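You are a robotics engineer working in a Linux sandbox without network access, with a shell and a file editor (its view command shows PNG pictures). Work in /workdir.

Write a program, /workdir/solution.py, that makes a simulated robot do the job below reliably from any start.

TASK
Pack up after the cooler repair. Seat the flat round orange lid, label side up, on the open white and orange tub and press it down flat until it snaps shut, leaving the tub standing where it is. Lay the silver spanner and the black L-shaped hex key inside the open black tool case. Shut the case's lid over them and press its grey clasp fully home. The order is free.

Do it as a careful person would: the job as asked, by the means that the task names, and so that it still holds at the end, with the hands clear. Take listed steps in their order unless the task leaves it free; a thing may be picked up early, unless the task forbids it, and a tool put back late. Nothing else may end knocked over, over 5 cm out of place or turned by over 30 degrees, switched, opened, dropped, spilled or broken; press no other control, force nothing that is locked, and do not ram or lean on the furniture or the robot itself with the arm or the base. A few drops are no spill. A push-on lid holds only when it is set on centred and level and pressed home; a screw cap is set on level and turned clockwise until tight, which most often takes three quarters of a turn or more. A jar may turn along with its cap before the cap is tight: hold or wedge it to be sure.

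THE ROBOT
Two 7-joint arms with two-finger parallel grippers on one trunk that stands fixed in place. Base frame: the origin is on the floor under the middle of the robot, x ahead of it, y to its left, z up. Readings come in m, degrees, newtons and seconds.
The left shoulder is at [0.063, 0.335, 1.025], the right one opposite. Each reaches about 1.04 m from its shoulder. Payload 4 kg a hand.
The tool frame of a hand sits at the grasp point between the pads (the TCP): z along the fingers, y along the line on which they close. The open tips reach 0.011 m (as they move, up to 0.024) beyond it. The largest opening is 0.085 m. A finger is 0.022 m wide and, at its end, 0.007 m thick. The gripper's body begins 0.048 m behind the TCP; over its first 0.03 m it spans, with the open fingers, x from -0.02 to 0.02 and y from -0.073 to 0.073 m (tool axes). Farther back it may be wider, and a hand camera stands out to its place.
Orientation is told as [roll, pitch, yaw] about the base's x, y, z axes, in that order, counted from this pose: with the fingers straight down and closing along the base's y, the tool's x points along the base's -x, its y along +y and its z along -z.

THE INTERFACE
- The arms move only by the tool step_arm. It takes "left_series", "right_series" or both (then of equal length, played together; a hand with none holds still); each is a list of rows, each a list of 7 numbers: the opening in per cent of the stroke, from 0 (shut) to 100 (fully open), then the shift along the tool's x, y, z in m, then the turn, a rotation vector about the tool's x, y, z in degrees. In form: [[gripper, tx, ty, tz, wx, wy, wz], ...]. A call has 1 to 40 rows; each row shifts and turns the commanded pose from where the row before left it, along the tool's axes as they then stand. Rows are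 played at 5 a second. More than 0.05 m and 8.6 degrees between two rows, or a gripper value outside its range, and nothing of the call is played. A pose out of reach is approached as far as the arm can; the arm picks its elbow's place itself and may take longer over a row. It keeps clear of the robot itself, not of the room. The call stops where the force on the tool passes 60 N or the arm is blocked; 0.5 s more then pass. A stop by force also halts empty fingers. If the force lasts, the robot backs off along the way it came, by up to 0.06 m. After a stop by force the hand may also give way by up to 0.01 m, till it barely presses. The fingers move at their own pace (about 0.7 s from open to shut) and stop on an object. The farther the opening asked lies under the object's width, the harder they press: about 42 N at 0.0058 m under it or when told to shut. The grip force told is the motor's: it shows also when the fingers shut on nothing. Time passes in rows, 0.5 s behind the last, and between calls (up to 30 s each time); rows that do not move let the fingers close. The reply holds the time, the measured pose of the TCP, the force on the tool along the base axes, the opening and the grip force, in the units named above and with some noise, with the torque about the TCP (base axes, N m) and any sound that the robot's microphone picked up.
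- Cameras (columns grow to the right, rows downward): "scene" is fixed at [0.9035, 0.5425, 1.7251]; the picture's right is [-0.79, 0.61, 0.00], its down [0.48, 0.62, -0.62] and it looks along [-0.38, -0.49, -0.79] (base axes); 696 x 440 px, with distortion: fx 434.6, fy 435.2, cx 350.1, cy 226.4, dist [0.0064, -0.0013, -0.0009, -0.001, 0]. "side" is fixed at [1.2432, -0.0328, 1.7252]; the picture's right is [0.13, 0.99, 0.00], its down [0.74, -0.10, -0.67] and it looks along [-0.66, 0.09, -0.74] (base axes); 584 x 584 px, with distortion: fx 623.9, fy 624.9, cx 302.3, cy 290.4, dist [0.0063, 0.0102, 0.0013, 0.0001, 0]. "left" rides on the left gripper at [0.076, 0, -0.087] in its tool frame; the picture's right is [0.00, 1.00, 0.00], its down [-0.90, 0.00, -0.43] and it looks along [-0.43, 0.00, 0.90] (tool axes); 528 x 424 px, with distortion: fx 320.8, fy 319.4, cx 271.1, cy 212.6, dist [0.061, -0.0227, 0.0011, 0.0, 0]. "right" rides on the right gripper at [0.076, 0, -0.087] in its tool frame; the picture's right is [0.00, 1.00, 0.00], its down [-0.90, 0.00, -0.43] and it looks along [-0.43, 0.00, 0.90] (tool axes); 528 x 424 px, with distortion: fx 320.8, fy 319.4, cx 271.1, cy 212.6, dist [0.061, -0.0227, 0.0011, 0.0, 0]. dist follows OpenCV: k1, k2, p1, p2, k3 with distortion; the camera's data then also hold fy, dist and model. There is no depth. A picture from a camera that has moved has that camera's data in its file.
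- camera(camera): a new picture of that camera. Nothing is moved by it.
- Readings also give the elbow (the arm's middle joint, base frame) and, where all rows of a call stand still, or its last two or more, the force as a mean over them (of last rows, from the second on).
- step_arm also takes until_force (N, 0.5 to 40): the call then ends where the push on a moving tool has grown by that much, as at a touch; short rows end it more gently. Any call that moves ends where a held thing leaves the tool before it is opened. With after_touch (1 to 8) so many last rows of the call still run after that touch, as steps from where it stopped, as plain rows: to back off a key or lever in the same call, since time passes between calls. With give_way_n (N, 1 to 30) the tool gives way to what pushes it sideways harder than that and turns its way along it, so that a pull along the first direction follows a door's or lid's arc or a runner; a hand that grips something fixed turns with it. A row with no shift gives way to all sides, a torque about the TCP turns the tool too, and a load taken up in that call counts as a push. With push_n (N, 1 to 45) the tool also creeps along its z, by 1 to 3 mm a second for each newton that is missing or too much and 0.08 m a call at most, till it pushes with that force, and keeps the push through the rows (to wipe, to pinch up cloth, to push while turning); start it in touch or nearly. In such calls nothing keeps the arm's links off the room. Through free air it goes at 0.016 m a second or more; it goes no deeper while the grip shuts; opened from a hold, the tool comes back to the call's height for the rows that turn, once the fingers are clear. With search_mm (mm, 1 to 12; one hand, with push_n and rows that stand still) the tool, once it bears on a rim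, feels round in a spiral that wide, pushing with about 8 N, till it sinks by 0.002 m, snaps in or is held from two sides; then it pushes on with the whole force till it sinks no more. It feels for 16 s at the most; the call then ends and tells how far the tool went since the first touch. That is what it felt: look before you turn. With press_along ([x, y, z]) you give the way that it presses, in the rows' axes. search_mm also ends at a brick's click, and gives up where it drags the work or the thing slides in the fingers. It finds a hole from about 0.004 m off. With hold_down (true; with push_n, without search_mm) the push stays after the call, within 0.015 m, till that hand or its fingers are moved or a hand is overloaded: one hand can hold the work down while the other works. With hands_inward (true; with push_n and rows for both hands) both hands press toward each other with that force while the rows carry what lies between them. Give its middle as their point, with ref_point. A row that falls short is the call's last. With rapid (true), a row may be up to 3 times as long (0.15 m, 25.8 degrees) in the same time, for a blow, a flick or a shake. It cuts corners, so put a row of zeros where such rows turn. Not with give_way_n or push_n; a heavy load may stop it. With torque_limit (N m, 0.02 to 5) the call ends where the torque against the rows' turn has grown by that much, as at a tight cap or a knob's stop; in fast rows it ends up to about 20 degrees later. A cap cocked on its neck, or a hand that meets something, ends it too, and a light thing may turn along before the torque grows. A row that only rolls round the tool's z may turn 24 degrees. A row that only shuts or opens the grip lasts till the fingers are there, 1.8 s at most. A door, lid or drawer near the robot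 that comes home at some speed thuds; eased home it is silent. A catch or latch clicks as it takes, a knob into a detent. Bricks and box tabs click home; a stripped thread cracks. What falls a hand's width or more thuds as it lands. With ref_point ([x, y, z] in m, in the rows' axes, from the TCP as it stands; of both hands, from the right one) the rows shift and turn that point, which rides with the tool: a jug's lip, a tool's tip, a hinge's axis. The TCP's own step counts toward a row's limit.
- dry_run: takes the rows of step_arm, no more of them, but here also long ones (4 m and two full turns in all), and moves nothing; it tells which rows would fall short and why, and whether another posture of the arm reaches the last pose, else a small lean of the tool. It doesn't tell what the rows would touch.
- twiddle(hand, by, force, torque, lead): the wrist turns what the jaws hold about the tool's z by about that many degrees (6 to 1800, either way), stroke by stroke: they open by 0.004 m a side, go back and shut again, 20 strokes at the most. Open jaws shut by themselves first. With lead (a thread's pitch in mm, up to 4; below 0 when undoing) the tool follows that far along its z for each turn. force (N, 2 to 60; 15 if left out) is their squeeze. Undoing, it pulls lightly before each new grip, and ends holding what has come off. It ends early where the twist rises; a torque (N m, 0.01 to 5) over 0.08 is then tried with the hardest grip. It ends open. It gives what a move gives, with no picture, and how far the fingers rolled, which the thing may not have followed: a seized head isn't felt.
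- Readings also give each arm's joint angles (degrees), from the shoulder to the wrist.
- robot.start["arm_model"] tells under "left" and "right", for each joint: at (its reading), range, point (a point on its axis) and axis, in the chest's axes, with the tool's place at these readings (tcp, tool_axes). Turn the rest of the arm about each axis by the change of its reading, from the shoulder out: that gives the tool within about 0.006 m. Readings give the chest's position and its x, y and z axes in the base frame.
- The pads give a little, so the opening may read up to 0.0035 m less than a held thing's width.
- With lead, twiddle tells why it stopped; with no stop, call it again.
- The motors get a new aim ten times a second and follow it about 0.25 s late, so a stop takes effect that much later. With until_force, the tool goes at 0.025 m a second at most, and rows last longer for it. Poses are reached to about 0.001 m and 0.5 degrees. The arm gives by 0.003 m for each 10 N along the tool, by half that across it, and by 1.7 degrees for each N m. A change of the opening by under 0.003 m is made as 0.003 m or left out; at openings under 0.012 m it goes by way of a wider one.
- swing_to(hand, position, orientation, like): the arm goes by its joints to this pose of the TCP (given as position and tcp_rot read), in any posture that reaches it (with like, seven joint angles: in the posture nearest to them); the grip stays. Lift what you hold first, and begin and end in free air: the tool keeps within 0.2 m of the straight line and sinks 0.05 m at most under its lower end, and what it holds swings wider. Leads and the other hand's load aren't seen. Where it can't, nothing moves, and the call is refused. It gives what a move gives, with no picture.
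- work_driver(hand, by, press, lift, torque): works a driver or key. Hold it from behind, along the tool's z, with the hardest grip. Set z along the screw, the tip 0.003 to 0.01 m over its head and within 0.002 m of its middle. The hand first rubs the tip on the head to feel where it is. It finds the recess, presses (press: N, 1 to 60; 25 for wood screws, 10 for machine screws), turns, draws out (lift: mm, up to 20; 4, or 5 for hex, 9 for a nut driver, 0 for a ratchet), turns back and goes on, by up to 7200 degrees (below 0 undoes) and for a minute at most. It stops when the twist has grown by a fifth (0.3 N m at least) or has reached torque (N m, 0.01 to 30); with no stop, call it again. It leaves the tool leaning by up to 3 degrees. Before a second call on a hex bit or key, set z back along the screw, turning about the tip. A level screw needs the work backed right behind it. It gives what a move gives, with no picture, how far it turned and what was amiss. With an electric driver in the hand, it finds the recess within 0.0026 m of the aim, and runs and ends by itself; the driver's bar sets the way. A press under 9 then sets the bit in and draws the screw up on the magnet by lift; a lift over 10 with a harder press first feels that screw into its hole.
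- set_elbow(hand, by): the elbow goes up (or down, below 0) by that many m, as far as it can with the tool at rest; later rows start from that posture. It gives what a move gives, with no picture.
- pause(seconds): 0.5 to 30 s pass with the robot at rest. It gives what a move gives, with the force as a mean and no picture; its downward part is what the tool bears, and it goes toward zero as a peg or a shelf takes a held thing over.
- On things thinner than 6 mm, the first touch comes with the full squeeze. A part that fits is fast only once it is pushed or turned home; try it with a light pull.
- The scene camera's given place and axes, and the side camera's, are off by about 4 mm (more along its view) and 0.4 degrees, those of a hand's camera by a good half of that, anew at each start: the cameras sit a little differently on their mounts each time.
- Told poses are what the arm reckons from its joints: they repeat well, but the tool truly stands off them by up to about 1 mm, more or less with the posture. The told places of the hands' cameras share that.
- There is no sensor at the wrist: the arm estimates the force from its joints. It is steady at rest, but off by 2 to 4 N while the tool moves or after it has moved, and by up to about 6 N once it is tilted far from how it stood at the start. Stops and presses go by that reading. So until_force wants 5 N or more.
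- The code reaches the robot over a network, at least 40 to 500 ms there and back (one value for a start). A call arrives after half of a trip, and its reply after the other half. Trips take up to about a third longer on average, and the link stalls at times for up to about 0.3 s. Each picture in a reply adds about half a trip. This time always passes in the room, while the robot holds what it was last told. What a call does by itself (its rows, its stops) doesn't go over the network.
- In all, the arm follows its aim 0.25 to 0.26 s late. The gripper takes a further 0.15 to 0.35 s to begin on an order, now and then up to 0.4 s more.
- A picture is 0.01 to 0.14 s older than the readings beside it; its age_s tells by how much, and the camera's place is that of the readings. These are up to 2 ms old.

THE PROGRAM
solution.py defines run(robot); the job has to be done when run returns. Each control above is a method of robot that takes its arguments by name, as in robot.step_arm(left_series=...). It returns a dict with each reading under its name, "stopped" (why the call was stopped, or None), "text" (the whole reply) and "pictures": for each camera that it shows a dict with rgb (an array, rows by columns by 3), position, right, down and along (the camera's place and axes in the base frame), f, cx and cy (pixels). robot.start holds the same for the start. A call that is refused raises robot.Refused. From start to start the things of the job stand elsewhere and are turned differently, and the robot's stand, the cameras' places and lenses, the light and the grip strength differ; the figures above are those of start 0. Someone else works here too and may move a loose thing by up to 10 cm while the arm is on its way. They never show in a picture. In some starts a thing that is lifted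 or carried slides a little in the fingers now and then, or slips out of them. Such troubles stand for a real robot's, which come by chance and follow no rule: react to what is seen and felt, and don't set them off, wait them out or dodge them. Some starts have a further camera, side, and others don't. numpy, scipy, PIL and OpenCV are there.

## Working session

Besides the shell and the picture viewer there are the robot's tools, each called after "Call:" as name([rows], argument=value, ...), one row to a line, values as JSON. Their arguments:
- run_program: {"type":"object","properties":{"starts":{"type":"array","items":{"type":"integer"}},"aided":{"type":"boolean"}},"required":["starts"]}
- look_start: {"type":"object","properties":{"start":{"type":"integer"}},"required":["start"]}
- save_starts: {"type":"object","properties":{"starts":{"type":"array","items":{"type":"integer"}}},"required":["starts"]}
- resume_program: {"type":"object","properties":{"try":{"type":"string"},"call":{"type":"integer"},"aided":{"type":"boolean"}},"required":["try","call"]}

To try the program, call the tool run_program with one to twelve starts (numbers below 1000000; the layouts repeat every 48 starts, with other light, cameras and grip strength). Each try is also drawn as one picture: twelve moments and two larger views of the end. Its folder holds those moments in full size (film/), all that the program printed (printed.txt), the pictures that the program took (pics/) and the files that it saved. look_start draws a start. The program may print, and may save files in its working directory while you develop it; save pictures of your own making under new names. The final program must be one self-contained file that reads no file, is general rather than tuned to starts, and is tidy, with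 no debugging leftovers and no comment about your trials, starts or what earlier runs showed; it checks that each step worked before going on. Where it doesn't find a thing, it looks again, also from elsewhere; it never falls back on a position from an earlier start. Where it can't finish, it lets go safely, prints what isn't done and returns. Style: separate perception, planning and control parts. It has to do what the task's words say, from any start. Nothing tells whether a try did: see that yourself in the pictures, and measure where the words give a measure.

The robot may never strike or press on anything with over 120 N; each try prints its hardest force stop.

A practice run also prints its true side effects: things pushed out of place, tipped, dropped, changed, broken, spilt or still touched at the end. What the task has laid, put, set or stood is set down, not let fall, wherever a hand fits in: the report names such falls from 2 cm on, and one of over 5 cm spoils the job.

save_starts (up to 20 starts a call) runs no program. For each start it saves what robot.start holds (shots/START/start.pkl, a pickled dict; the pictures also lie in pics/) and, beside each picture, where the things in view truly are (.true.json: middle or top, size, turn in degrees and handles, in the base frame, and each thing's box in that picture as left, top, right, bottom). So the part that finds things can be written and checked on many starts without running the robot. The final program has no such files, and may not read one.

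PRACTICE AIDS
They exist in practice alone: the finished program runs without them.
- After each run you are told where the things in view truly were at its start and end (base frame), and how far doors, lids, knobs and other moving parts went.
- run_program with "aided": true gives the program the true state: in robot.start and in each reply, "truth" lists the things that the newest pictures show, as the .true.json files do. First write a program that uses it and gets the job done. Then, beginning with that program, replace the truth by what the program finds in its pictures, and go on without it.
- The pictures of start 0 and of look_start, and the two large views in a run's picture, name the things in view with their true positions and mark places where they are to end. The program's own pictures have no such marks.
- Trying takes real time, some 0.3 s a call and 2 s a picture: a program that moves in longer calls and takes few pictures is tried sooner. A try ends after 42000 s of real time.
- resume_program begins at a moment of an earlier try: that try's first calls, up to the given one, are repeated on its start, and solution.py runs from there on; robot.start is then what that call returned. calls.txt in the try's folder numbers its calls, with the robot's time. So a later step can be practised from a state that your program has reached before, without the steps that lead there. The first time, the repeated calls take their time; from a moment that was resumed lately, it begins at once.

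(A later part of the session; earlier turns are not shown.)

```bash
cd /workdir && cat src/p2*.py | head -420
```

```text
# ================================================================ perception

class View:
    """One picture with its camera, and the colour measures that the finders work on.

    The measures are relative to the bench's wood in the same picture, which takes out
    the exposure. Pixels that the robot itself covers are NaN.
    """
    THIN = 3    # masks and silhouettes are worked out on every third pixel

    def __init__(self, picture, robot_balls=np.zeros((0, 4)), shift=np.zeros(3)):
        axes = np.column_stack([picture["right"], picture["down"], picture["along"]])
        self.axes = Rotation.from_matrix(axes).as_matrix()
        self.eye = picture["position"] + self.axes @ shift
        self.K = np.array([[picture["f"], 0, picture["cx"]],
                           [0, picture.get("fy", picture["f"]), picture["cy"]], [0, 0, 1.0]])
        self.dist = np.array(picture.get("dist", [0] * 5), float)
        rgb = cv2.GaussianBlur(np.asarray(picture["rgb"], np.float32), (0, 0), 0.7)
        self.shape = rgb.shape[:2]
        rows, columns = np.mgrid[:self.shape[0]:self.THIN, :self.shape[1]:self.THIN]
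        self.rays = self.rays_through(np.stack([columns, rows], -1))
        rgb[self.full_size(self.covered_by(robot_balls))] = np.nan
        r, g, b = np.moveaxis(rgb, -1, 0)
        wood = (r - b > 0.3 * r + 8) & (r < 2.1 * g)
        tint = (r - b) / (r + b + 10)
        wood_warm, wood_tint, wood_red = 80.0, 0.5, 150.0
        if wood.mean() > 0.02:
            wood_warm, wood_tint, wood_red = (np.percentile(image[wood], 60) for image in (r - b, tint, r))
        self.warm = (r - b) / wood_warm     # near 0 on black, grey and white, glare or not
        self.tint = tint / wood_tint        # likewise, but near 1 on the wood even in deep shadow
        self.bright = r / wood_red
        self.pale = b / wood_red
        self.crimson = (r - 2 * g) / wood_red

    def rays_through(self, pixels):
        flat = cv2.undistortPoints(pixels.reshape(-1, 1, 2).astype(float), self.K, self.dist)[:, 0]
        rays = np.column_stack([flat, np.ones(len(flat))]) @ self.axes.T
        return (rays / np.linalg.norm(rays, axis=1, keepdims=True)).reshape(*pixels.shape[:-1], 3)

    def covered_by(self, balls):
        to = balls[:, :3] - self.eye
        far = np.linalg.norm(to, axis=1)
        radius = balls[:, 3] + 0.004
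        seen = (to @ self.axes[:, 2] > radius) & (far > 1.5 * radius)
        to, far, radius = to[seen], far[seen], radius[seen]
        return (self.rays @ to.T > np.sqrt(far ** 2 - radius ** 2)).any(-1)

    def thinned(self, image):
        return image[::self.THIN, ::self.THIN]

    def full_size(self, mask):
        return np.kron(mask, np.ones((self.THIN, self.THIN), bool))[:self.shape[0], :self.shape[1]]

    def pixels(self, points):
        local = (points - self.eye) @ self.axes
        depth = np.maximum(local[..., 2], 0.01)
        x, y = local[..., 0] / depth, local[..., 1] / depth
        r2 = np.minimum(x * x + y * y, 2.0)
        k1, k2, p1, p2, k3 = self.dist
        gain = 1 + r2 * (k1 + r2 * (k2 + r2 * k3))
        u = x * gain + 2 * p1 * x * y + p2 * (r2 + 2 * x * x)
        v = y * gain + p1 * (r2 + 2 * y * y) + 2 * p2 * x * y
        return np.stack([self.K[0, 0] * u + self.K[0, 2], self.K[1, 1] * v + self.K[1, 2]], -1)

    def sample(self, image, points):
        """The image's values where these points show."""
        uv = self.pixels(points)
        return ndimage.map_coordinates(image, [uv[..., 1], uv[..., 0]], order=1, cval=np.nan)

    def pixel_size(self, point):
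        return np.linalg.norm(point - self.eye) / self.K[0, 0]

    def ground(self, height=0.0):
        """Where the thinned pixels' rays meet the level at this height over the bench."""
        far = (BENCH + height - self.eye[2]) / np.minimum(self.rays[..., 2], -0.05)
        return self.eye + far[..., None] * self.rays

    def silhouette(self, blocks, grow=0.0):
        """The thinned pixels that these blocks cover."""
        mask = np.zeros(self.rays.shape[:2], np.uint8)
        for block in blocks:
            uv = np.clip(self.pixels(block.corners(grow)) / self.THIN, -2000, 2000)
            cv2.fillConvexPoly(mask, cv2.convexHull(np.round(uv * 8).astype(np.int32)), 1, shift=3)
        return mask.view(bool)

    def without(self, image, blocks, grow=0.004):
        """The image with these blocks blanked out."""
        return np.where(self.full_size(self.silhouette(blocks, grow)), np.nan, image)


def climb(score, start, steps, halvings=3):
    """The parameters near start at which score is highest, and that score."""
    best, value = np.array(start, float), score(np.array(start, float))
    single = [sign * step for step in np.diag(steps) if step.any() for sign in (1, -1)]
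    double = [a + b for a, b in itertools.combinations(single, 2) if (a + b).any()]
    for scale in 0.5 ** np.arange(halvings + 1):
        for _ in range(15):
            before = value
            for moves in (single, double):
                for move in moves if value <= before else ():
                    tried = score(best + scale * move)
                    if tried > value:
                        best, value = best + scale * move, tried
            if value <= before:
                break
    return best, value


def agreement(contrast, full):
    """From -1 to 1, how well a contrast bears a shape out; 0 where nothing is seen."""
    return np.tanh(np.nan_to_num(contrast) / full)


def work_area(height, step, around=None, reach=0.16):
    """A level grid of points over the part of the bench that the arms reach, or round a place."""
    low, high = ((0.2, -0.9), (1.06, 0.72)) if around is None else (around[:2] - reach, around[:2] + reach)
    x, y = np.meshgrid(np.arange(low[0], high[0], step), np.arange(low[1], high[1], step), indexing="ij")
    return np.stack([x, y, np.full_like(x, BENCH + height)], -1)


def peaks(scores, count, apart):
    """Indices of the highest local maxima of a map."""
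    tops = np.argwhere(scores == ndimage.maximum_filter(scores, apart))
    return [tuple(i) for i in tops[np.argsort(-scores[tuple(tops.T)])[:count]]]


# ---------------------------------------------------------------- the hands' cameras

CAMERA_PLACE = np.array([0.076, 0.0, -0.086])   # as told, in the tool's axes
CAMERA_AXES = turn((0, 1, 0), -25.5) @ yawed(90)

Mount = namedtuple("Mount", "shift quality")    # how far a camera sits off its told place, in its own axes

# Edges of an open finger that show against the scene: from, to, outward direction, number of points.
FINGER_EDGES = (((0.01, 0.043, 0.011), (0.01, 0.047, 0.011), (0.7, 0, 0.7), 5),
                ((0.007, 0.0425, 0.011), (-0.007, 0.0425, 0.011), (0, -0.7, 0.7), 8),
                ((-0.01, 0.0425, 0.008), (-0.01, 0.0425, -0.017), (-0.7, -0.7, 0), 10))


def find_mount(picture):
    """Where a hand's camera truly sits, from where the hand's own open fingers show in its picture."""
    view = View(picture)
    light = np.log(view.bright + 0.1)
    points = np.vstack([np.linspace(a, b, count) for a, b, _, count in FINGER_EDGES])
    outward = np.vstack([[out] * count for _, _, out, count in FINGER_EDGES])
    points, outward = (np.vstack([x, x * (1, -1, 1)]) @ CAMERA_AXES for x in (points - CAMERA_PLACE, outward))
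    mount = Mount(np.zeros(3), 0.0)
    for gap in (0.003, 0.0015, 0.0007):
        def score(shift):
            probes = np.stack([points - gap * outward, points + gap * outward]) - shift
            finger, behind = view.sample(light, view.eye + probes @ view.axes.T)
            return agreement(behind - finger, 0.7).mean()

        mount = Mount(*climb(score, mount.shift, [gap] * 3, 2))
    return mount


# ---------------------------------------------------------------- bench and cooler

def find_border(views, origin, inward, span, offsets, tilts):
    """The straight border of the wood: its offset from origin along inward, its tilt, its quality."""
    along = np.arange(*span, 0.01)[:, None]

    def score(offset, tilt):
        normal = yawed(tilt) @ inward
        line = origin + offset * inward + along * np.cross(UP, normal)
        total = 0.0
        for view in views:
            gap = 2 * view.pixel_size(origin + offset * inward) * normal
            wood, floor, far = view.sample(view.warm, np.stack([line + gap, line - gap, line - 8 * gap]))
            total += np.sum(agreement(wood - np.fmax(floor, far), 0.3))
        return total / len(along)

    start = max(itertools.product(offsets, tilts), key=lambda x: score(*x))
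    (offset, tilt), quality = climb(lambda x: score(*x), start, (0.002, 0.5))
    return offset, tilt, quality


def find_bench(views):
    x, yaw, quality = find_border(views, on_bench(0, 0), heading(0), (-0.6, 0.6),
                                  np.arange(0.15, 0.7, 0.004), range(-6, 7, 2))
    if quality < 0.25:
        return None
    front = Placed(x, 0, yaw)
    end, _, quality = find_border(views, front.origin, -front.axes[:, 1], (0.02, 0.5),
                                  np.arange(-0.9, -0.3, 0.004), [0])
    return Bench(*front.at(0, -end if quality > 0.25 else 0.9, 0)[:2], yaw)


def find_bench_edge(view, bench, near):
    """The bench, with its front edge measured anew beside a place."""
    inward = bench.axes[:, 0]
    foot = on_bench(*(near - bench.depth(near) * inward)[:2])
    offset, _, quality = find_border([view], foot, inward, (-0.15, 0.15), np.arange(-0.016, 0.017, 0.001), [0])
    return Bench(*bench.at(offset, 0, 0)[:2], bench.yaw) if quality > 0.2 else bench


def fit_silhouette(views, evidence, shape, starts, steps):
    """The parameters for which shape's blocks cover the most evidence in all views."""
    def score(x):
        blocks = shape(x)
        return sum(weights[view.silhouette(blocks)].sum() for view, weights in zip(views, evidence))

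    likely = sorted(starts, key=score, reverse=True)[:6]
    return max((climb(score, x, steps) for x in likely), key=lambda fit: fit[1])[0]


def find_cooler(views, bench):
    evidence, red_points = [], []
    for view in views:
        coloured = np.clip(2 * view.thinned(view.warm) - 0.6, 0, 1)
        weights = np.nan_to_num(coloured * np.clip(view.thinned(view.crimson) / 0.12, -1, 1))
        weights *= bench.holds(view.ground())
        evidence.append(weights)
        red_points.append(view.ground(0.05)[weights > 0.6])
    red_points = np.vstack(red_points)
    if len(red_points) < 100:
        return None
    x, y, _ = np.median(red_points, axis=0)
    starts = itertools.product(x + np.arange(-0.06, 0.25, 0.06), y + np.arange(-0.24, 0.25, 0.06),
                               range(-90, 90, 15))
    return Cooler(*fit_silhouette(views, evidence, lambda p: [Cooler(*p).red_part()], starts, (0.03, 0.03, 6)))


# ---------------------------------------------------------------- tool case

def case_evidence(view, bench):
    """For each thinned pixel: 1 if it is black as the case is, -1 if it is wood."""
    black = np.clip(np.minimum(0.42 - view.thinned(view.warm), 0.7 - view.thinned(view.tint)) / 0.15, -1, 1)
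    too_pale = np.clip((view.thinned(view.pale) - 0.75) / 0.1, 0, 1)
    black = np.where(black > 0, black * (1 - too_pale) * bench.holds(view.ground()), black)
    return np.nan_to_num(black)


def block_outline(view, block, spacing):
    """Points on those edges of a block that bound it in the picture, and the outward direction at each."""
    points, outward = [np.zeros((0, 3))], [np.zeros((0, 3))]
    eye = (view.eye - block.centre) @ block.axes
    for along in range(3):
        i, j = (along + 1) % 3, (along + 2) % 3
        length = block.half[along] - spacing
        for a, b in itertools.product((1, -1), repeat=2):
            if length > 0 and (a * eye[i] > block.half[i]) != (b * eye[j] > block.half[j]):
                off = a * block.half[i] * block.axes[:, i] + b * block.half[j] * block.axes[:, j]
                spots = np.linspace(-length, length, int(2 * length / spacing) + 1)
                normal = unit(np.cross(block.axes[:, along], view.eye - block.centre - off))
                points.append(block.centre + off + np.outer(spots, block.axes[:, along]))
                outward.append(np.tile(normal * np.sign(normal @ off), (len(spots), 1)))
    return np.vstack(points), np.vstack(outward)


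def outline_agreement(view, tint, block, spacing, gap):
    """How well the picture shows something grey inside the block's outline, and wood outside."""
    points, outward = block_outline(view, block, spacing)
    inside, outside = view.sample(tint, np.stack([points - gap * outward, points + gap * outward]))
    return agreement(outside - inside, 0.5).sum()


def fit_case_outline(views, case):
    """The case moved a little, so that its edges meet those in the pictures; and how well they do."""
    tints = [view.without(view.tint, [case.lid()] if case.opening else [], 0.006) for view in views]
    pose = (*case.origin[:2], case.yaw)
    for gap in (0.008, 0.004, 0.002):
        def score(p):
            moved = Case(*p, case.opening)
            met = sum(outline_agreement(view, tint, block, spacing, max(gap, 1.5 * view.pixel_size(case.origin)))
                      for view, tint in zip(views, tints) for block, spacing in moved.outlined())
            return met - (moved.moved_from(case) / 0.01) ** 2

        pose, quality = climb(score, pose, (gap, gap, 300 * gap), 2)
    return Case(*pose, case.opening), quality


def find_case(views, bench, others, last=None, lid_known=False):
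    """The case and how its lid stands. It is sought near its last place, if there is one."""
    evidence = []
    for view in views:
        weights = case_evidence(view, bench)
        evidence.append(np.where(view.silhouette(others), np.minimum(weights, 0), weights))
    if last is None:
        dark = np.vstack([view.ground(0.03)[ndimage.binary_erosion(weights > 0.5, iterations=4)]
                          for view, weights in zip(views, evidence)])
        if len(dark) < 50:
            return None
        centre, yaws = np.median(dark, axis=0), range(0, 360, 20)
    else:
        centre, yaws = last.origin, last.yaw + np.array([-25, 0, 25])

    def covered(case):
        return np.concatenate([weights[view.silhouette(case.shell())] for view, weights in zip(views, evidence)])

    def fit(opening, free):
        def case_at(p):
            return Case(*p[:3], np.clip(p[3], *Case.STAYS_OPEN) if free else opening)

        shifts = np.arange(-0.1, 0.11, 0.05)
        starts = itertools.product(centre[0] + shifts, centre[1] + shifts, yaws, [opening])
        return case_at(fit_silhouette(views, evidence, lambda p: case_at(p).shell(), starts, (0.02, 0.02, 8, 6 * free)))

    if lid_known:
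        case, quality = fit_case_outline(views, fit(last.opening, False))
        unmoved, unmoved_quality = fit_case_outline(views, last)
        if unmoved_quality > 0.7 * quality and covered(unmoved).sum() > 0.85 * covered(case).sum():
            case = unmoved
    else:
        favour_shut = 1.08 if last is not None and last.opening == 0 else 0.8   # a lid seen edge-on hardly shows
        case = max(fit(97, True), fit(0, False),
                   key=lambda found: covered(found).sum() * (1 if found.opening else favour_shut))
        case, _ = fit_case_outline(views, case)
    black = covered(case)
    return case if black.sum() > max(250, (0.6 if lid_known else 0.8) * np.abs(black).sum()) else None


# ---------------------------------------------------------------- round things

RING = heading(np.arange(0, 360, 10))


def label_agreement(view, centres):
    """How well the picture shows the lid's white label, with orange round it, at these centres."""
    gap = 1.5 * view.pixel_size(centres.reshape(-1, 3).mean(0))
    rings = centres[..., None, :] + RING * np.array([LABEL_RADIUS - gap, LABEL_RADIUS + gap]).reshape(
        2, *[1] * (centres.ndim + 1))
    inside, outside = view.sample(view.pale - 0.5 * view.warm, rings)
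    return agreement(inside - outside, 0.5).mean(-1)


def rim_agreement(view, centres):
    """How well the picture shows the tub's white rim, against the wood or against the paste."""
    gap = 1.3 * view.pixel_size(centres.reshape(-1, 3).mean(0))
    radii = np.array([TUB_RADIUS - gap, TUB_RADIUS + gap, TUB_RADIUS - 0.002 + gap, TUB_RADIUS - 0.002 - gap])
    rim, wood, wall, paste = view.sample(view.pale, centres[..., None, :] + RING * radii.reshape(
        4, *[1] * (centres.ndim + 1)))
    facing = RING @ unit(view.eye - centres.reshape(-1, 3).mean(0)) > 0.25
    return agreement(np.where(facing, wall - paste, rim - wood), 0.25).mean(-1)


def find_circle(view, agree, radius, height, accept, around=None):
    """The best place at this height for a round thing that accept bears out, and its quality."""
    step = 0.004
    grid = work_area(height, step, around)
    edges = np.nan_to_num(np.hypot(*np.gradient(view.sample(view.pale, grid))))
    ring = cv2.circle(np.zeros((35, 35), np.float32), (17, 17), int(round(radius / step)), 1)
    votes = cv2.filter2D(np.minimum(edges, 0.1).astype(np.float32), -1, ring)
    found = [(on_bench(0, 0, height), 0.0)]
    for centre in itertools.islice(filter(accept, (grid[index] for index in peaks(votes, 80, 5))), 6):
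        place, quality = climb(lambda p: agree(view, on_bench(*p, height)), centre[:2], (0.003, 0.003), 4)
        if accept(on_bench(*place, height)):
            found.append((on_bench(*place, height), quality))
    return max(found, key=lambda sighting: sighting[1])


def disc_mean(view, image, centre, radii):
    values = view.sample(image, centre + RING * np.reshape(radii, (-1, 1, 1)))
    return np.nanmean(values) if np.isfinite(values).mean() > 0.4 else np.nan


def has_room(scene, centre):
    """Whether a tub or lid can stand here; the cooler has round stickers."""
    return scene.cooler is None or scene.cooler.red_part().distance(centre) > 0.045


def best_sighting(sightings, least):
    thing, quality = max(sightings, key=lambda sighting: sighting[1])
    return thing if quality > least else None


def find_lid(views, scene, heights=(LID_HEIGHT, LID_ON_TUB), around=None):
    """The middle of the orange lid's top, at that of these heights over the bench which fits its size."""
    def sighting(view, height):
        def accept(centre):
            return (has_room(scene, centre)
                    and disc_mean(view, view.pale, centre, [0.02, 0.03]) > 0.7
                    and disc_mean(view, view.warm, centre, [0.02, 0.03]) < 0.6
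                    and disc_mean(view, view.warm, centre, [0.047, 0.052]) > 0.55)

        return find_circle(view, label_agreement, LABEL_RADIUS, height, accept, around)

    return best_sighting(itertools.starmap(sighting, itertools.product(views, heights)), 0.45)


def find_tub(views, scene):
    """The middle of the open tub's rim."""
    def sighting(view):
        def accept(centre):
            return (has_room(scene, centre)
                    and disc_mean(view, view.warm, centre, [0.015, 0.025, 0.035]) > 0.5
                    and disc_mean(view, view.bright, centre, [0.015, 0.03, 0.045]) > 0.95)

        return find_circle(view, rim_agreement, TUB_RADIUS, TUB_HEIGHT, accept)

    return best_sighting(map(sighting, views), 0.45)


def looks_unchanged(before, after, thing, hiding):
    """Whether two pictures from one place show the same where a thing stood and is not hidden."""
    change = after.thinned(after.tint - before.tint)[after.silhouette([thing]) & ~after.silhouette(hiding, 0.002)]
    change = np.abs(change[np.isfinite(change)])
    return len(change) < 10 or np.mean(change > 0.45) < 0.25


def has_left(before, after, blocks):
    """Whether, of two pictures from one place, the later one shows wood where a black thing stood."""
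    change = after.thinned(after.tint - before.tint)[after.silhouette(blocks) & (before.thinned(before.tint) < 0.5)]
    return np.sum(change > 0.45) > 10 + 0.03 * len(change)


def find_clutter(views, bench, known):
    """Other grey things that stand on the bench, as low cylinders."""
    step, height = 0.005, 0.03
    grid = work_area(height, step)
    warmth = np.array([view.sample(view.without(view.warm, known, 0.015), grid) for view in views])
    grey = (np.nan_to_num(warmth).max(0) < 0.42) & np.isfinite(warmth).any(0) & bench.holds(grid - (0.03, -0.03, 0))
    labels, count = ndimage.label(ndimage.binary_opening(grey, np.ones((9, 9))))
    blocks = []
    for index in range(1, count + 1):
        (x, y), radius = cv2.minEnclosingCircle(grid[labels == index][:, :2].astype(np.float32))
        blocks.append(upright_cylinder(on_bench(x, y), radius + step, 0.05))
    return blocks
```

```bash
cd /workdir && cat src/p2*.py | sed -n 420,530p; cat src/p3*.py | sed -n 1,380p
```

```text
# ---------------------------------------------------------------- tools

def tool_probes(kind):
    """Triples of points (on the tool, and off it on two sides) in its own axes, with their weights."""
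    triples, weights = [], []
    for a, b, width in kind.bars:
        a, b = np.array([*a, 0]), np.array([*b, 0])
        across = (width / 2 + 0.0045) * np.cross(UP, unit(b - a))
        if kind is SPANNER:
            a, b = 0.72 * a, 0.72 * b
        spots = np.linspace(a, b, int(np.linalg.norm(b - a) / 0.007) + 2)
        triples += [(p, p + across, p - across) for p in spots]
        weights += [np.sqrt(np.linalg.norm(b - a)) / len(spots)] * len(spots)
    for place, yaw in kind.ends:
        end, out = np.array([*place, 0]), heading(yaw)
        depths = (0.019, 0.023) if kind is SPANNER else (0.003, 0.008)
        for inside, outside in zip(depths, (0.004, 0.012)):
            triples.append((end - inside * out, end + outside * out, end + outside * out))
            weights.append(0.035)
    return np.array(triples), np.array(weights) / sum(weights)


def tool_contrast(view, kind, in_case):
    """An image in which this kind of tool is darker than what it lies on."""
    if in_case:
        return np.log(view.bright + 0.05) * (-1.0 if kind is SPANNER else 2.0)
    warm = np.log(np.maximum(view.warm, 0) + 0.3)
    if kind is SPANNER:
        return warm - 0.7 * np.log(view.pale + 0.1)
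    return warm + np.log(view.bright + 0.1)


def has_tool_colour(view, kind, points):
    """Whether a bar on the wood is silver, or black, as this kind of tool is; points are its probes."""
    def ratio(image):
        values = view.sample(image, points) + 0.03
        ratios = values[:, 0] / np.maximum(values[:, 1:].mean(1), 0.01)
        return np.nanmedian(ratios) if np.isfinite(ratios).any() else np.nan

    if kind is SPANNER:
        return ratio(view.pale) > 1.3 and ratio(view.tint) < 0.58
    return ratio(view.pale) < 1.35 and ratio(view.bright) < 0.8


def tool_sighting(view, kind, scene, around, in_case):
    """The best place for the tool on the open bench or on the floor of the case, and its quality."""
    level = Case.FLOOR if in_case else 0.0
    step, height = 0.002, level + kind.thickness / 2
    triples, weights = tool_probes(kind)
    grid = work_area(height, step, around)
    sides = (1,) if kind is SPANNER else (1, -1)

    def quality(values, full):
        return agreement(np.minimum(values[..., 1], values[..., 2]) - values[..., 0], full) @ weights

    if in_case:
        image = view.without(tool_contrast(view, kind, True), [scene.case.lid()])
        image[~view.full_size(view.silhouette([scene.case.floor()]))] = np.nan
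    else:
        image = view.without(tool_contrast(view, kind, False), scene.standing())
        image[~view.full_size(scene.bench.holds(view.ground()))] = np.nan
    top = view.sample(image, grid)
    if np.isnan(top).all():
        return None, 0.0
    filled = np.nan_to_num(top, nan=np.nanmedian(top))
    groove = ndimage.grey_closing(filled, size=11) - filled
    groove[np.isnan(top) | (filled > ndimage.minimum_filter(filled, 3) + 0.1)] = 0
    spots = np.argwhere(groove > max(0.15, np.partition(groove.ravel(), -1500)[-1500]))
    if not len(spots):
        return None, 0.0
    rough = []
    for side, yaw in itertools.product(sides, range(0, 360 if len(sides) > 1 else 180, 4)):
        offsets = np.round((triples * (1, side, 0)) @ yawed(yaw).T / step).astype(int)
        rows = np.clip(spots[:, 0, None, None] + offsets[..., 0], 0, top.shape[0] - 1)
        columns = np.clip(spots[:, 1, None, None] + offsets[..., 1], 0, top.shape[1] - 1)
        scores = quality(top[rows, columns], 0.25)
        rough.append((scores.max(), side, yaw, tuple(spots[scores.argmax()])))
    fits = [(None, 0.0)]
    for _, side, yaw, spot in sorted(rough, reverse=True)[:4]:
        def probes(p):
            return on_bench(p[0], p[1], height) + (triples * (1, side, 0)) @ yawed(p[2]).T

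        pose, _ = climb(lambda p: quality(view.sample(image, probes(p)), 1.0), (*grid[spot][:2], yaw), (0.002, 0.002, 2))
        if in_case or has_tool_colour(view, kind, probes(pose)):
            values = view.sample(image, probes(pose))
            tool = Tool(kind, *pose, side < 0, level, in_sight=np.isfinite(values).all(1) @ weights)
            fits.append((tool, quality(values, 0.25)))
    return max(fits, key=lambda fit: fit[1])


def find_tool(views, kind, scene, around=None, in_case=False):
    """The tool, where most of it is in sight."""
    return best_sighting([tool_sighting(view, kind, scene, around, in_case) for view in views], 0.7)


def find_stray_tool(view, kind, scene, around):
    """The tool, near a place or in the case. Of one that leans on the case's wall, only the lower part shows."""
    sightings = [tool_sighting(view, kind, scene, around, False),
                 tool_sighting(view, kind, scene, scene.case.origin, True)]
    print("stray", [(t and (((t.origin - scene.case.origin) @ scene.case.axes).round(3), round(wrapped(t.yaw - scene.case.yaw)), round(t.in_sight, 2)), round(q, 2)) for t, q in sightings])
    cut_off = [(tool, quality) for tool, quality in sightings
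               if tool and quality > 0.75 * tool.in_sight and scene.case.has_at_wall(tool)]
    return best_sighting(sightings, 0.7) or best_sighting(cut_off + [(None, 0.0)], 0.3)
# ================================================================ planning

STROKE = 0.085      # the gripper's largest opening


def tip_reach(opening):
    """How far the finger tips stand beyond the TCP; they swing forward as they shut."""
    return np.sqrt(0.0575 ** 2 - (0.037 - (STROKE - opening) / 2) ** 2) - 0.033


FINGER_BALLS = 10   # so many of a hand's balls, the first ones, are its fingers


def hand_balls(opening):
    """Balls (x, y, z, radius in the tool's axes) that fill the hand up to the wrist."""
    tip, half = tip_reach(opening), opening / 2
    finger = [(x, half + 0.004, tip - back, 0.007) for x in (-0.005, 0.005) for back in (0.007, 0.019)]
    finger += [(0, half + 0.008, tip - 0.033, 0.013)]
    linkage = [(0, half + 0.015, tip - 0.05, 0.018), (0, 0.039 + 0.38 * half, -0.052, 0.02),
               (0, 0.046 + 0.15 * half, -0.075, 0.019), (0.056, 0.027, -0.15, 0.024)]
    middle = [(0, 0, -0.07, 0.028), (-0.04, 0, -0.1, 0.024), (0.081, 0, -0.097, 0.026),
              (0.056, 0, -0.15, 0.024), (0, 0, -0.31, 0.06)]
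    middle += [(0, 0, z, 0.043) for z in (-0.11, -0.145, -0.18, -0.215, -0.255)]
    mirror = np.array([1, -1, 1, 1])
    return np.vstack([finger, finger * mirror, linkage, linkage * mirror, middle])


def carried(balls, poses):
    """The balls in the base frame, for each of these poses of the tool."""
    places, axes = np.array([pose.p for pose in poses]), np.array([pose.R for pose in poses])
    centres = places[:, None] + np.einsum("nij,bj->nbi", axes, balls[:, :3])
    return np.concatenate([centres, np.broadcast_to(balls[:, 3:], (*centres.shape[:2], 1))], -1)


class Arm:
    """One arm's kinematics, from the model that the robot gives. Joint angles are in radians."""
    WRIST = 0.31    # from the wrist's middle to the TCP

    def __init__(self, start, hand):
        model, chest = start["arm_model"][hand], np.array(start["chest axes"]).T
        origin = np.array(start["chest position"])
        self.zero = np.radians(model["at"])
        self.low, self.high = np.radians(model["range"]).T
        self.points = np.array(model["point"]) @ chest.T + origin
        self.axes = np.array([unit(axis) for axis in model["axis"]]) @ chest.T
        self.tool = Pose(chest @ model["tcp"] + origin,
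                         Rotation.from_matrix(chest @ np.array(model["tool_axes"]).T).as_matrix())
        self.cross = np.array([np.cross(np.eye(3), axis) for axis in self.axes])
        self.shoulder = self.points[1]

    def forward(self, q):
        """The tool's pose, and a point on each joint's axis and that axis."""
        d = (q - self.zero)[:, None, None]
        turns = np.eye(3) + np.sin(d) * self.cross + (1 - np.cos(d)) * self.cross @ self.cross
        R, t = np.eye(3), np.zeros(3)
        points, axes = np.empty((7, 3)), np.empty((7, 3))
        for i in range(7):
            points[i], axes[i] = R @ self.points[i] + t, R @ self.axes[i]
            R = R @ turns[i]
            t = points[i] - R @ self.points[i]
        return Pose(R @ self.tool.p + t, R @ self.tool.R), points, axes

    def link_balls(self, q):
        """Balls that fill the forearm and the outer part of the upper arm."""
        _, points, _ = self.forward(q)
        centres = np.vstack([np.linspace(points[5], points[3], 7)[1:], np.linspace(points[3], points[1], 8)[1:5]])
        return np.column_stack([centres, np.full(len(centres), 0.055)])

    def balls(self, q, hand):
        """The hand's balls and the links', in this posture."""
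        return np.vstack([carried(hand, [self.forward(q)[0]])[0], self.link_balls(q)])

    def stretch(self, poses):
        """How far the wrist is from the shoulder, for each pose."""
        return np.linalg.norm([pose.p - self.WRIST * pose.R[:, 2] - self.shoulder for pose in poses], axis=1)

    def solve(self, goal, q, rounds=25):
        """The posture near q that reaches the pose, whatever the joints' ranges; or None."""
        for _ in range(rounds):
            pose, points, axes = self.forward(q)
            error = np.r_[goal.p - pose.p, 0.3 * Rotation.from_matrix(goal.R @ pose.R.T).as_rotvec()]
            if error @ error < 1e-7:
                return q
            J = np.vstack([np.cross(axes, pose.p - points).T, 0.3 * axes.T])
            change = J.T @ np.linalg.solve(J @ J.T + 1e-4 * np.eye(6), error)
            q = q + change * min(1, 0.5 / np.abs(change).max())
        return None

    def within(self, q, spare=0.07):
        return q is not None and (q > self.low + spare).all() and (q < self.high - spare).all()

    def follow(self, q, poses):
        """The postures that the arm runs through along these poses, or None if it cannot."""
        postures = []
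        for pose in poses:
            before, q = q, self.solve(pose, q, 12)
            if not self.within(q) or np.abs(q - before).max() > 0.7:
                return None
            postures.append(q)
        return postures

    def strain(self, q):
        """How awkward a posture is: near the joints' ends, twisted, or with a straight wrist."""
        nearness = np.minimum(q - self.low, self.high - q)
        return (2 * np.sum(np.maximum(0.4 - nearness, 0) ** 2) + 0.1 * q[2] ** 2 + 0.015 * (q[4] ** 2 + q[6] ** 2)
                + max(0.3 - abs(q[5]), 0))

    def postures(self, pose):
        """Different postures that reach the pose with the elbow up, the easiest first."""
        wrist = pose.p - self.WRIST * pose.R[:, 2] - self.shoulder
        found = []
        for twist, (roll, bend) in itertools.product((0, -0.7, 0.7), ((0, 1), (1.6, 1.2), (-1.6, 1.2), (0, -0.7))):
            q = np.array([-np.arctan2(wrist[1], wrist[0]) + twist, 0.4, twist, 1.5, roll, bend, 0.0])
            spin = self.forward(q)[0].R.T @ pose.R[:, 0]
            q[6] = np.arctan2(spin[1], spin[0])
            q = self.solve(pose, q)
            if q is not None:
                q = (q + np.pi) % (2 * np.pi) - np.pi
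                if self.within(q) and all(np.abs(q - other).max() > 0.25 for other in found):
                    found.append(q)
        return sorted(found, key=self.strain)


class Option:
    """One way to do a step: a hand, the poses it goes through, and what that costs.

    touches names the things that the fingers may touch, ignores those left out of the check.
    load holds balls for what the hand carries. begun tells that the hand is in the first pose
    already. Further details become attributes.
    """

    def __init__(self, cost, hand, poses, opening=0.0, touches=(), ignores=(), load=None, begun=False, **details):
        self.cost, self.hand, self.poses, self.opening = cost, hand, poses, opening
        self.touches, self.ignores, self.load, self.begun = touches, ignores, load, begun
        self.postures = self.route = None   # filled in by the planner; no route means a straight way
        vars(self).update(details)

    def resembles(self, other):
        mine, its = self.poses[0], other.poses[0]
        return (self.hand == other.hand and np.linalg.norm(mine.p - its.p) < 0.04
                and np.linalg.norm(turn_between(mine.R, its.R)) < 12)


def loaded_hand(opening, load):
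    """A hand's balls with its load's put first, and how many of them are meant to touch things."""
    balls = hand_balls(opening)
    return (balls, FINGER_BALLS) if load is None else (np.vstack([load, balls]), FINGER_BALLS + len(load))


class Planner:
    """Picks among options those that the arm reaches clear of everything, and finds the way there."""
    ENOUGH_ROOM = 0.025
    TRAVEL_ROOMS = (0.06, 0.02)     # the room that is wished for on the way, and the least
    LONGEST, SHORTEST = 0.726, 0.25     # from shoulder to wrist

    def __init__(self, arms, scene, postures, failed=()):
        self.arms, self.postures, self.failed, self.reserved = arms, dict(postures), failed, {}
        self.blocks = scene.blocks()
        self.blocks["pole"] = Block((-0.05, 0, 1.3), (0, 0, 0.6), radius=0.03, margin=0.015)
        self.blocks["platform"] = Block((0.05, 0, 0.7), (0.125, 0.46, 0.04), margin=0.015)
        for hand, arm in arms.items():
            self.blocks[hand + " shoulder"] = Block(arm.shoulder - 0.14 * UP, (0, 0, 0.16), radius=0.05)

    def supposing(self, hand, q):
        """A planner for the time when this arm stands in that posture."""
        later = copy.copy(self)
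        later.postures = {**self.postures, hand: q}
        return later

    def with_blocks(self, changes):
        """A planner for the time when these things stand elsewhere, or are gone (None)."""
        later = copy.copy(self)
        later.blocks = {name: block for name, block in {**self.blocks, **changes}.items() if block}
        return later

    def reserving(self, plan):
        """A planner for the other arm, which keeps out of all the room that this plan needs."""
        later, arm = copy.copy(self), self.arms[plan.hand]
        balls = loaded_hand(plan.opening, plan.load)[0]
        postures = [self.postures[plan.hand], *plan.postures[::3], plan.postures[-1]]
        later.reserved = {plan.hand: np.vstack([arm.balls(q, balls) for q in postures])}
        return later

    def other_arm(self, hand):
        other = other_hand(hand)
        if other in self.reserved:
            return self.reserved[other]
        return self.arms[other].balls(self.postures[other], hand_balls(STROKE / 2))

    def gaps(self, balls, other_arm, touching=0, touches=(), ignores=()):
        """Things by poses: the clearance of these balls (poses by balls by 4), whose first ones may touch some."""
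        flat = balls.reshape(-1, 4)
        to_arm = cdist(flat[:, :3], other_arm[:, :3]) - flat[:, 3:] - other_arm[:, 3]
        gaps = [to_arm.reshape(len(balls), -1).min(1) - 0.015]
        for name, block in self.blocks.items():
            if name not in ignores:
                mine = balls[:, touching:] if name in touches else balls
                gaps.append((block.distance(mine[..., :3]) - mine[..., 3]).min(1) - block.margin)
        return np.array(gaps)

    def room(self, balls, other_arm):
        return self.gaps(balls, other_arm).min()

    def hand_gaps(self, option, poses, other_arm):
        balls, touching = loaded_hand(option.opening, option.load)
        return self.gaps(carried(balls, poses), other_arm, touching, option.touches, option.ignores)

    def crowding(self, room):
        """What it costs to have so little room."""
        return np.where(room > 0, 1.5 * np.maximum(1 - room / self.ENOUGH_ROOM, 0) ** 2, np.inf)

    def within_reach(self, option):
        stretch = self.arms[option.hand].stretch(option.poses)
        return self.SHORTEST < stretch.min() and stretch.max() < self.LONGEST

    def ranked(self, options, others):
        """The options that are in reach and clear of everything, the cheapest first."""
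        queue = sorted((option.cost, i, False, option) for i, option in enumerate(options))
        while queue:
            _, i, checked, option = heapq.heappop(queue)
            if checked:
                yield option
            elif self.within_reach(option):
                gaps = self.hand_gaps(option, traced(option.poses), others[option.hand])
                if option.begun:    # what is too near already only must not come nearer
                    gaps += np.maximum(0.004 - gaps[:, :1], 0)
                if gaps.min() > 0:
                    stretch = self.arms[option.hand].stretch(option.poses).max()
                    option.cost += self.crowding(gaps.min()) + 15 * max(stretch - 0.7, 0)
                    option.cost += 0.6 * sum(map(option.resembles, self.failed))
                    heapq.heappush(queue, (option.cost, i, True, option))

    def plans(self, options, tries=40):
        """The options that can be done, the best first, each with its postures and route."""
        others = {hand: self.other_arm(hand) for hand in HANDS}
        ready = []
        for option in itertools.chain(itertools.islice(self.ranked(options, others), tries), [None]):
            ready.sort(key=lambda plan: plan.cost)
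            while ready and (option is None or ready[0].cost < option.cost + 0.2 or len(ready) > 7):
                plan = ready.pop(0)
                if plan.route is None or self.find_route(plan, others[plan.hand]):
                    yield plan
            if option and self.find_postures(option, others[option.hand]):
                ready.append(option)

    def best(self, options):
        return next(self.plans(options), None)

    def travelling_hand(self, option):
        """Empty hands travel open, so that their camera sees."""
        return loaded_hand(STROKE if option.load is None else option.opening, option.load)[0]

    def clear_on_the_way(self, hand, postures, balls, other_arm, wanted):
        """Whether a way keeps its distance; near its ends, no more than the ends have is asked."""
        rooms = np.array([self.room(self.arms[hand].balls(q, balls)[None], other_arm) for q in postures])
        count = np.arange(len(rooms))
        asked = np.minimum(rooms[0] + 0.003 * count, rooms[-1] + 0.003 * count[::-1]) - 0.004
        return rooms[-1] > 0 and (rooms > np.minimum(asked, wanted)).all()

    def first_postures(self, option, other_arm):
        """Postures in the option's first pose, each with whether it takes a swing to get there."""
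        arm, now = self.arms[option.hand], self.postures[option.hand]
        if option.begun:
            return [(now, False)]
        firsts = [(q, True) for q in arm.postures(option.poses[0])[:4]]
        straight = arm.follow(now, between(arm.forward(now)[0], option.poses[0], 0.03, 8))
        if straight and self.clear_on_the_way(option.hand, [now] + straight, self.travelling_hand(option),
                                              other_arm, self.TRAVEL_ROOMS[0]):
            firsts.insert(0, (straight[-1], False))
        return firsts

    def find_postures(self, option, other_arm):
        arm, now = self.arms[option.hand], self.postures[option.hand]
        way, found = traced(option.poses), []
        for first, swung in self.first_postures(option, other_arm):
            postures = arm.follow(first, way)
            if postures and self.room(np.array([arm.link_balls(q) for q in postures]), other_arm) > 0.01:
                travel = 0.25 + 0.04 * np.abs(first - now).max() if swung else 0
                found.append((max(map(arm.strain, postures)) + travel, postures, [] if swung else None))
        if found:
            strain, option.postures, option.route = min(found, key=lambda entry: entry[0])
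            option.cost += strain
        return bool(found)

    def find_route(self, option, other_arm):
        return any(self.find_roomy_route(option, other_arm, wanted) for wanted in self.TRAVEL_ROOMS)

    def find_roomy_route(self, option, other_arm, wanted):
        """Postures to swing through to the option's first one: directly, or by way of higher ones."""
        hand, arm = option.hand, self.arms[option.hand]
        start, goal = self.postures[hand], option.postures[0]
        balls = self.travelling_hand(option)

        def raised(q):
            pose = arm.forward(q)[0]
            shifts = [0.1 * UP, -0.1 * pose.R[:, 2], 0.2 * UP - 0.06 * pose.R[:, 2], (1.27 - pose.p[2]) * UP]
            ways = [arm.follow(q, between(pose, shifted(pose, shift), 0.05, 90)) for shift in shifts]
            return [way[-1] for way in ways if way]

        def drawn_in(q):
            return np.array([q[0], -0.2, 0.0, 1.3, q[4], np.clip(q[5], -1.3, 1.3), q[6]])

        nodes = [start, goal] + raised(start) + raised(goal) + [drawn_in(start), drawn_in(goal)]
        queue, done = [(0.0, [0])], set()
        while queue:
            length, path = heapq.heappop(queue)
            if path[-1] in done:
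                continue
            if len(path) > 1:
                a, b = nodes[path[-2]], nodes[path[-1]]
                steps = np.linspace(a, b, int(np.abs(b - a).max() / 0.07) + 2)
                if not self.clear_on_the_way(hand, steps, balls, other_arm, wanted):
                    continue
            done.add(path[-1])
            if path[-1] == 1:
                option.route = [q for i, j in zip(path, path[1:]) for q in self.short_swings(arm, nodes[i], nodes[j])]
                return True
            for j in set(range(len(nodes))) - done:
                heapq.heappush(queue, (length + 0.3 + np.linalg.norm(nodes[j] - nodes[path[-1]]), path + [j]))
        return False

    def short_swings(self, arm, a, b):
        """The swing from a to b, cut into pieces in each of which the tool keeps near a straight line."""
        places = np.array([arm.forward(q)[0].p for q in np.linspace(a, b, 7)])
        astray = np.linalg.norm(places - np.linspace(places[0], places[-1], 7), axis=1).max()
        if astray < 0.1 and places[:, 2].min() > min(places[0, 2], places[-1, 2]) - 0.025:
            return [b]
        return self.short_swings(arm, a, (a + b) / 2) + self.short_swings(arm, (a + b) / 2, b)


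# ---------------------------------------------------------------- ways to look and to press

CAMERA_AIM = 15     # what lies this far from the fingers' direction shows above their tips
FINGER_HALF_WIDTH, FINGER_END = 0.011, 0.007


def survey_pose(y, x=0.44):
    """High over the bench's front, with the camera looking down and ahead."""
    return Pose(np.array([x, y, 1.35]), tool_axes(leaning(43, 0), heading(0)))


def parking_options(hand):
    """Out of the other arm's way, with a view of this side of the bench."""
    ys = (0.36, 0.46, 0.58) if hand == "left" else (-0.38, -0.48, -0.6)
    return [Option(i, hand, [survey_pose(y)], STROKE) for i, y in enumerate(ys)]


def viewing_options(planner, target, hands=HANDS, avoid=()):
    """Poses from which a hand's camera has a free sight of the target, away from the eyes in avoid."""
    for hand in hands:
        outward = yaw_of(target - planner.arms[hand].shoulder)
        other_arm = planner.other_arm(hand)
        for far, tilt, swivel in itertools.product((0.4, 0.5, 0.62, 0.74), (5, 18, 32, 44, 54), (0, -35, 35, -70, 70)):
            sight = leaning(tilt, outward + swivel)
            eye = target - far * sight
            line = np.linspace(target - 0.12 * sight, eye, 10)
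            if planner.room(np.column_stack([line, np.linspace(0.05, 0.02, 10)])[None], other_arm) < -0.01:
                continue
            across = np.cross(UP, heading(outward + swivel))
            R = tool_axes(turn(across, -CAMERA_AIM) @ sight, heading(outward + swivel) + UP)
            seen_before = sum(np.linalg.norm(eye - old) < 0.15 for old in avoid)
            yield Option(tilt / 50 + abs(swivel) / 300 + far + seen_before, hand,
                         [Pose(eye - R @ CAMERA_PLACE, R)], STROKE)


def tip_on(point, R, opening=0.0):
    """The pose in which the lowest part of the finger tips is on the point."""
    half = np.array([FINGER_HALF_WIDTH, opening / 2 + FINGER_END])
    lowest = -half * np.clip(R[2, :2] / 0.15, -1, 1)
    tips = point - R[:, :2] @ lowest
    tips[2] = point[2] + np.abs(R[2, :2]) @ half
    return Pose(tips - tip_reach(opening) * R[:, 2], R)


def backed_off(pose, far):
    return shifted(pose, -far * pose.R[:, 2])


def fingertip_axes(planner, hand, point, leans, swivels):
    """(cost, axes) for shut fingers that come down on a point: upright and unturned costs least."""
```

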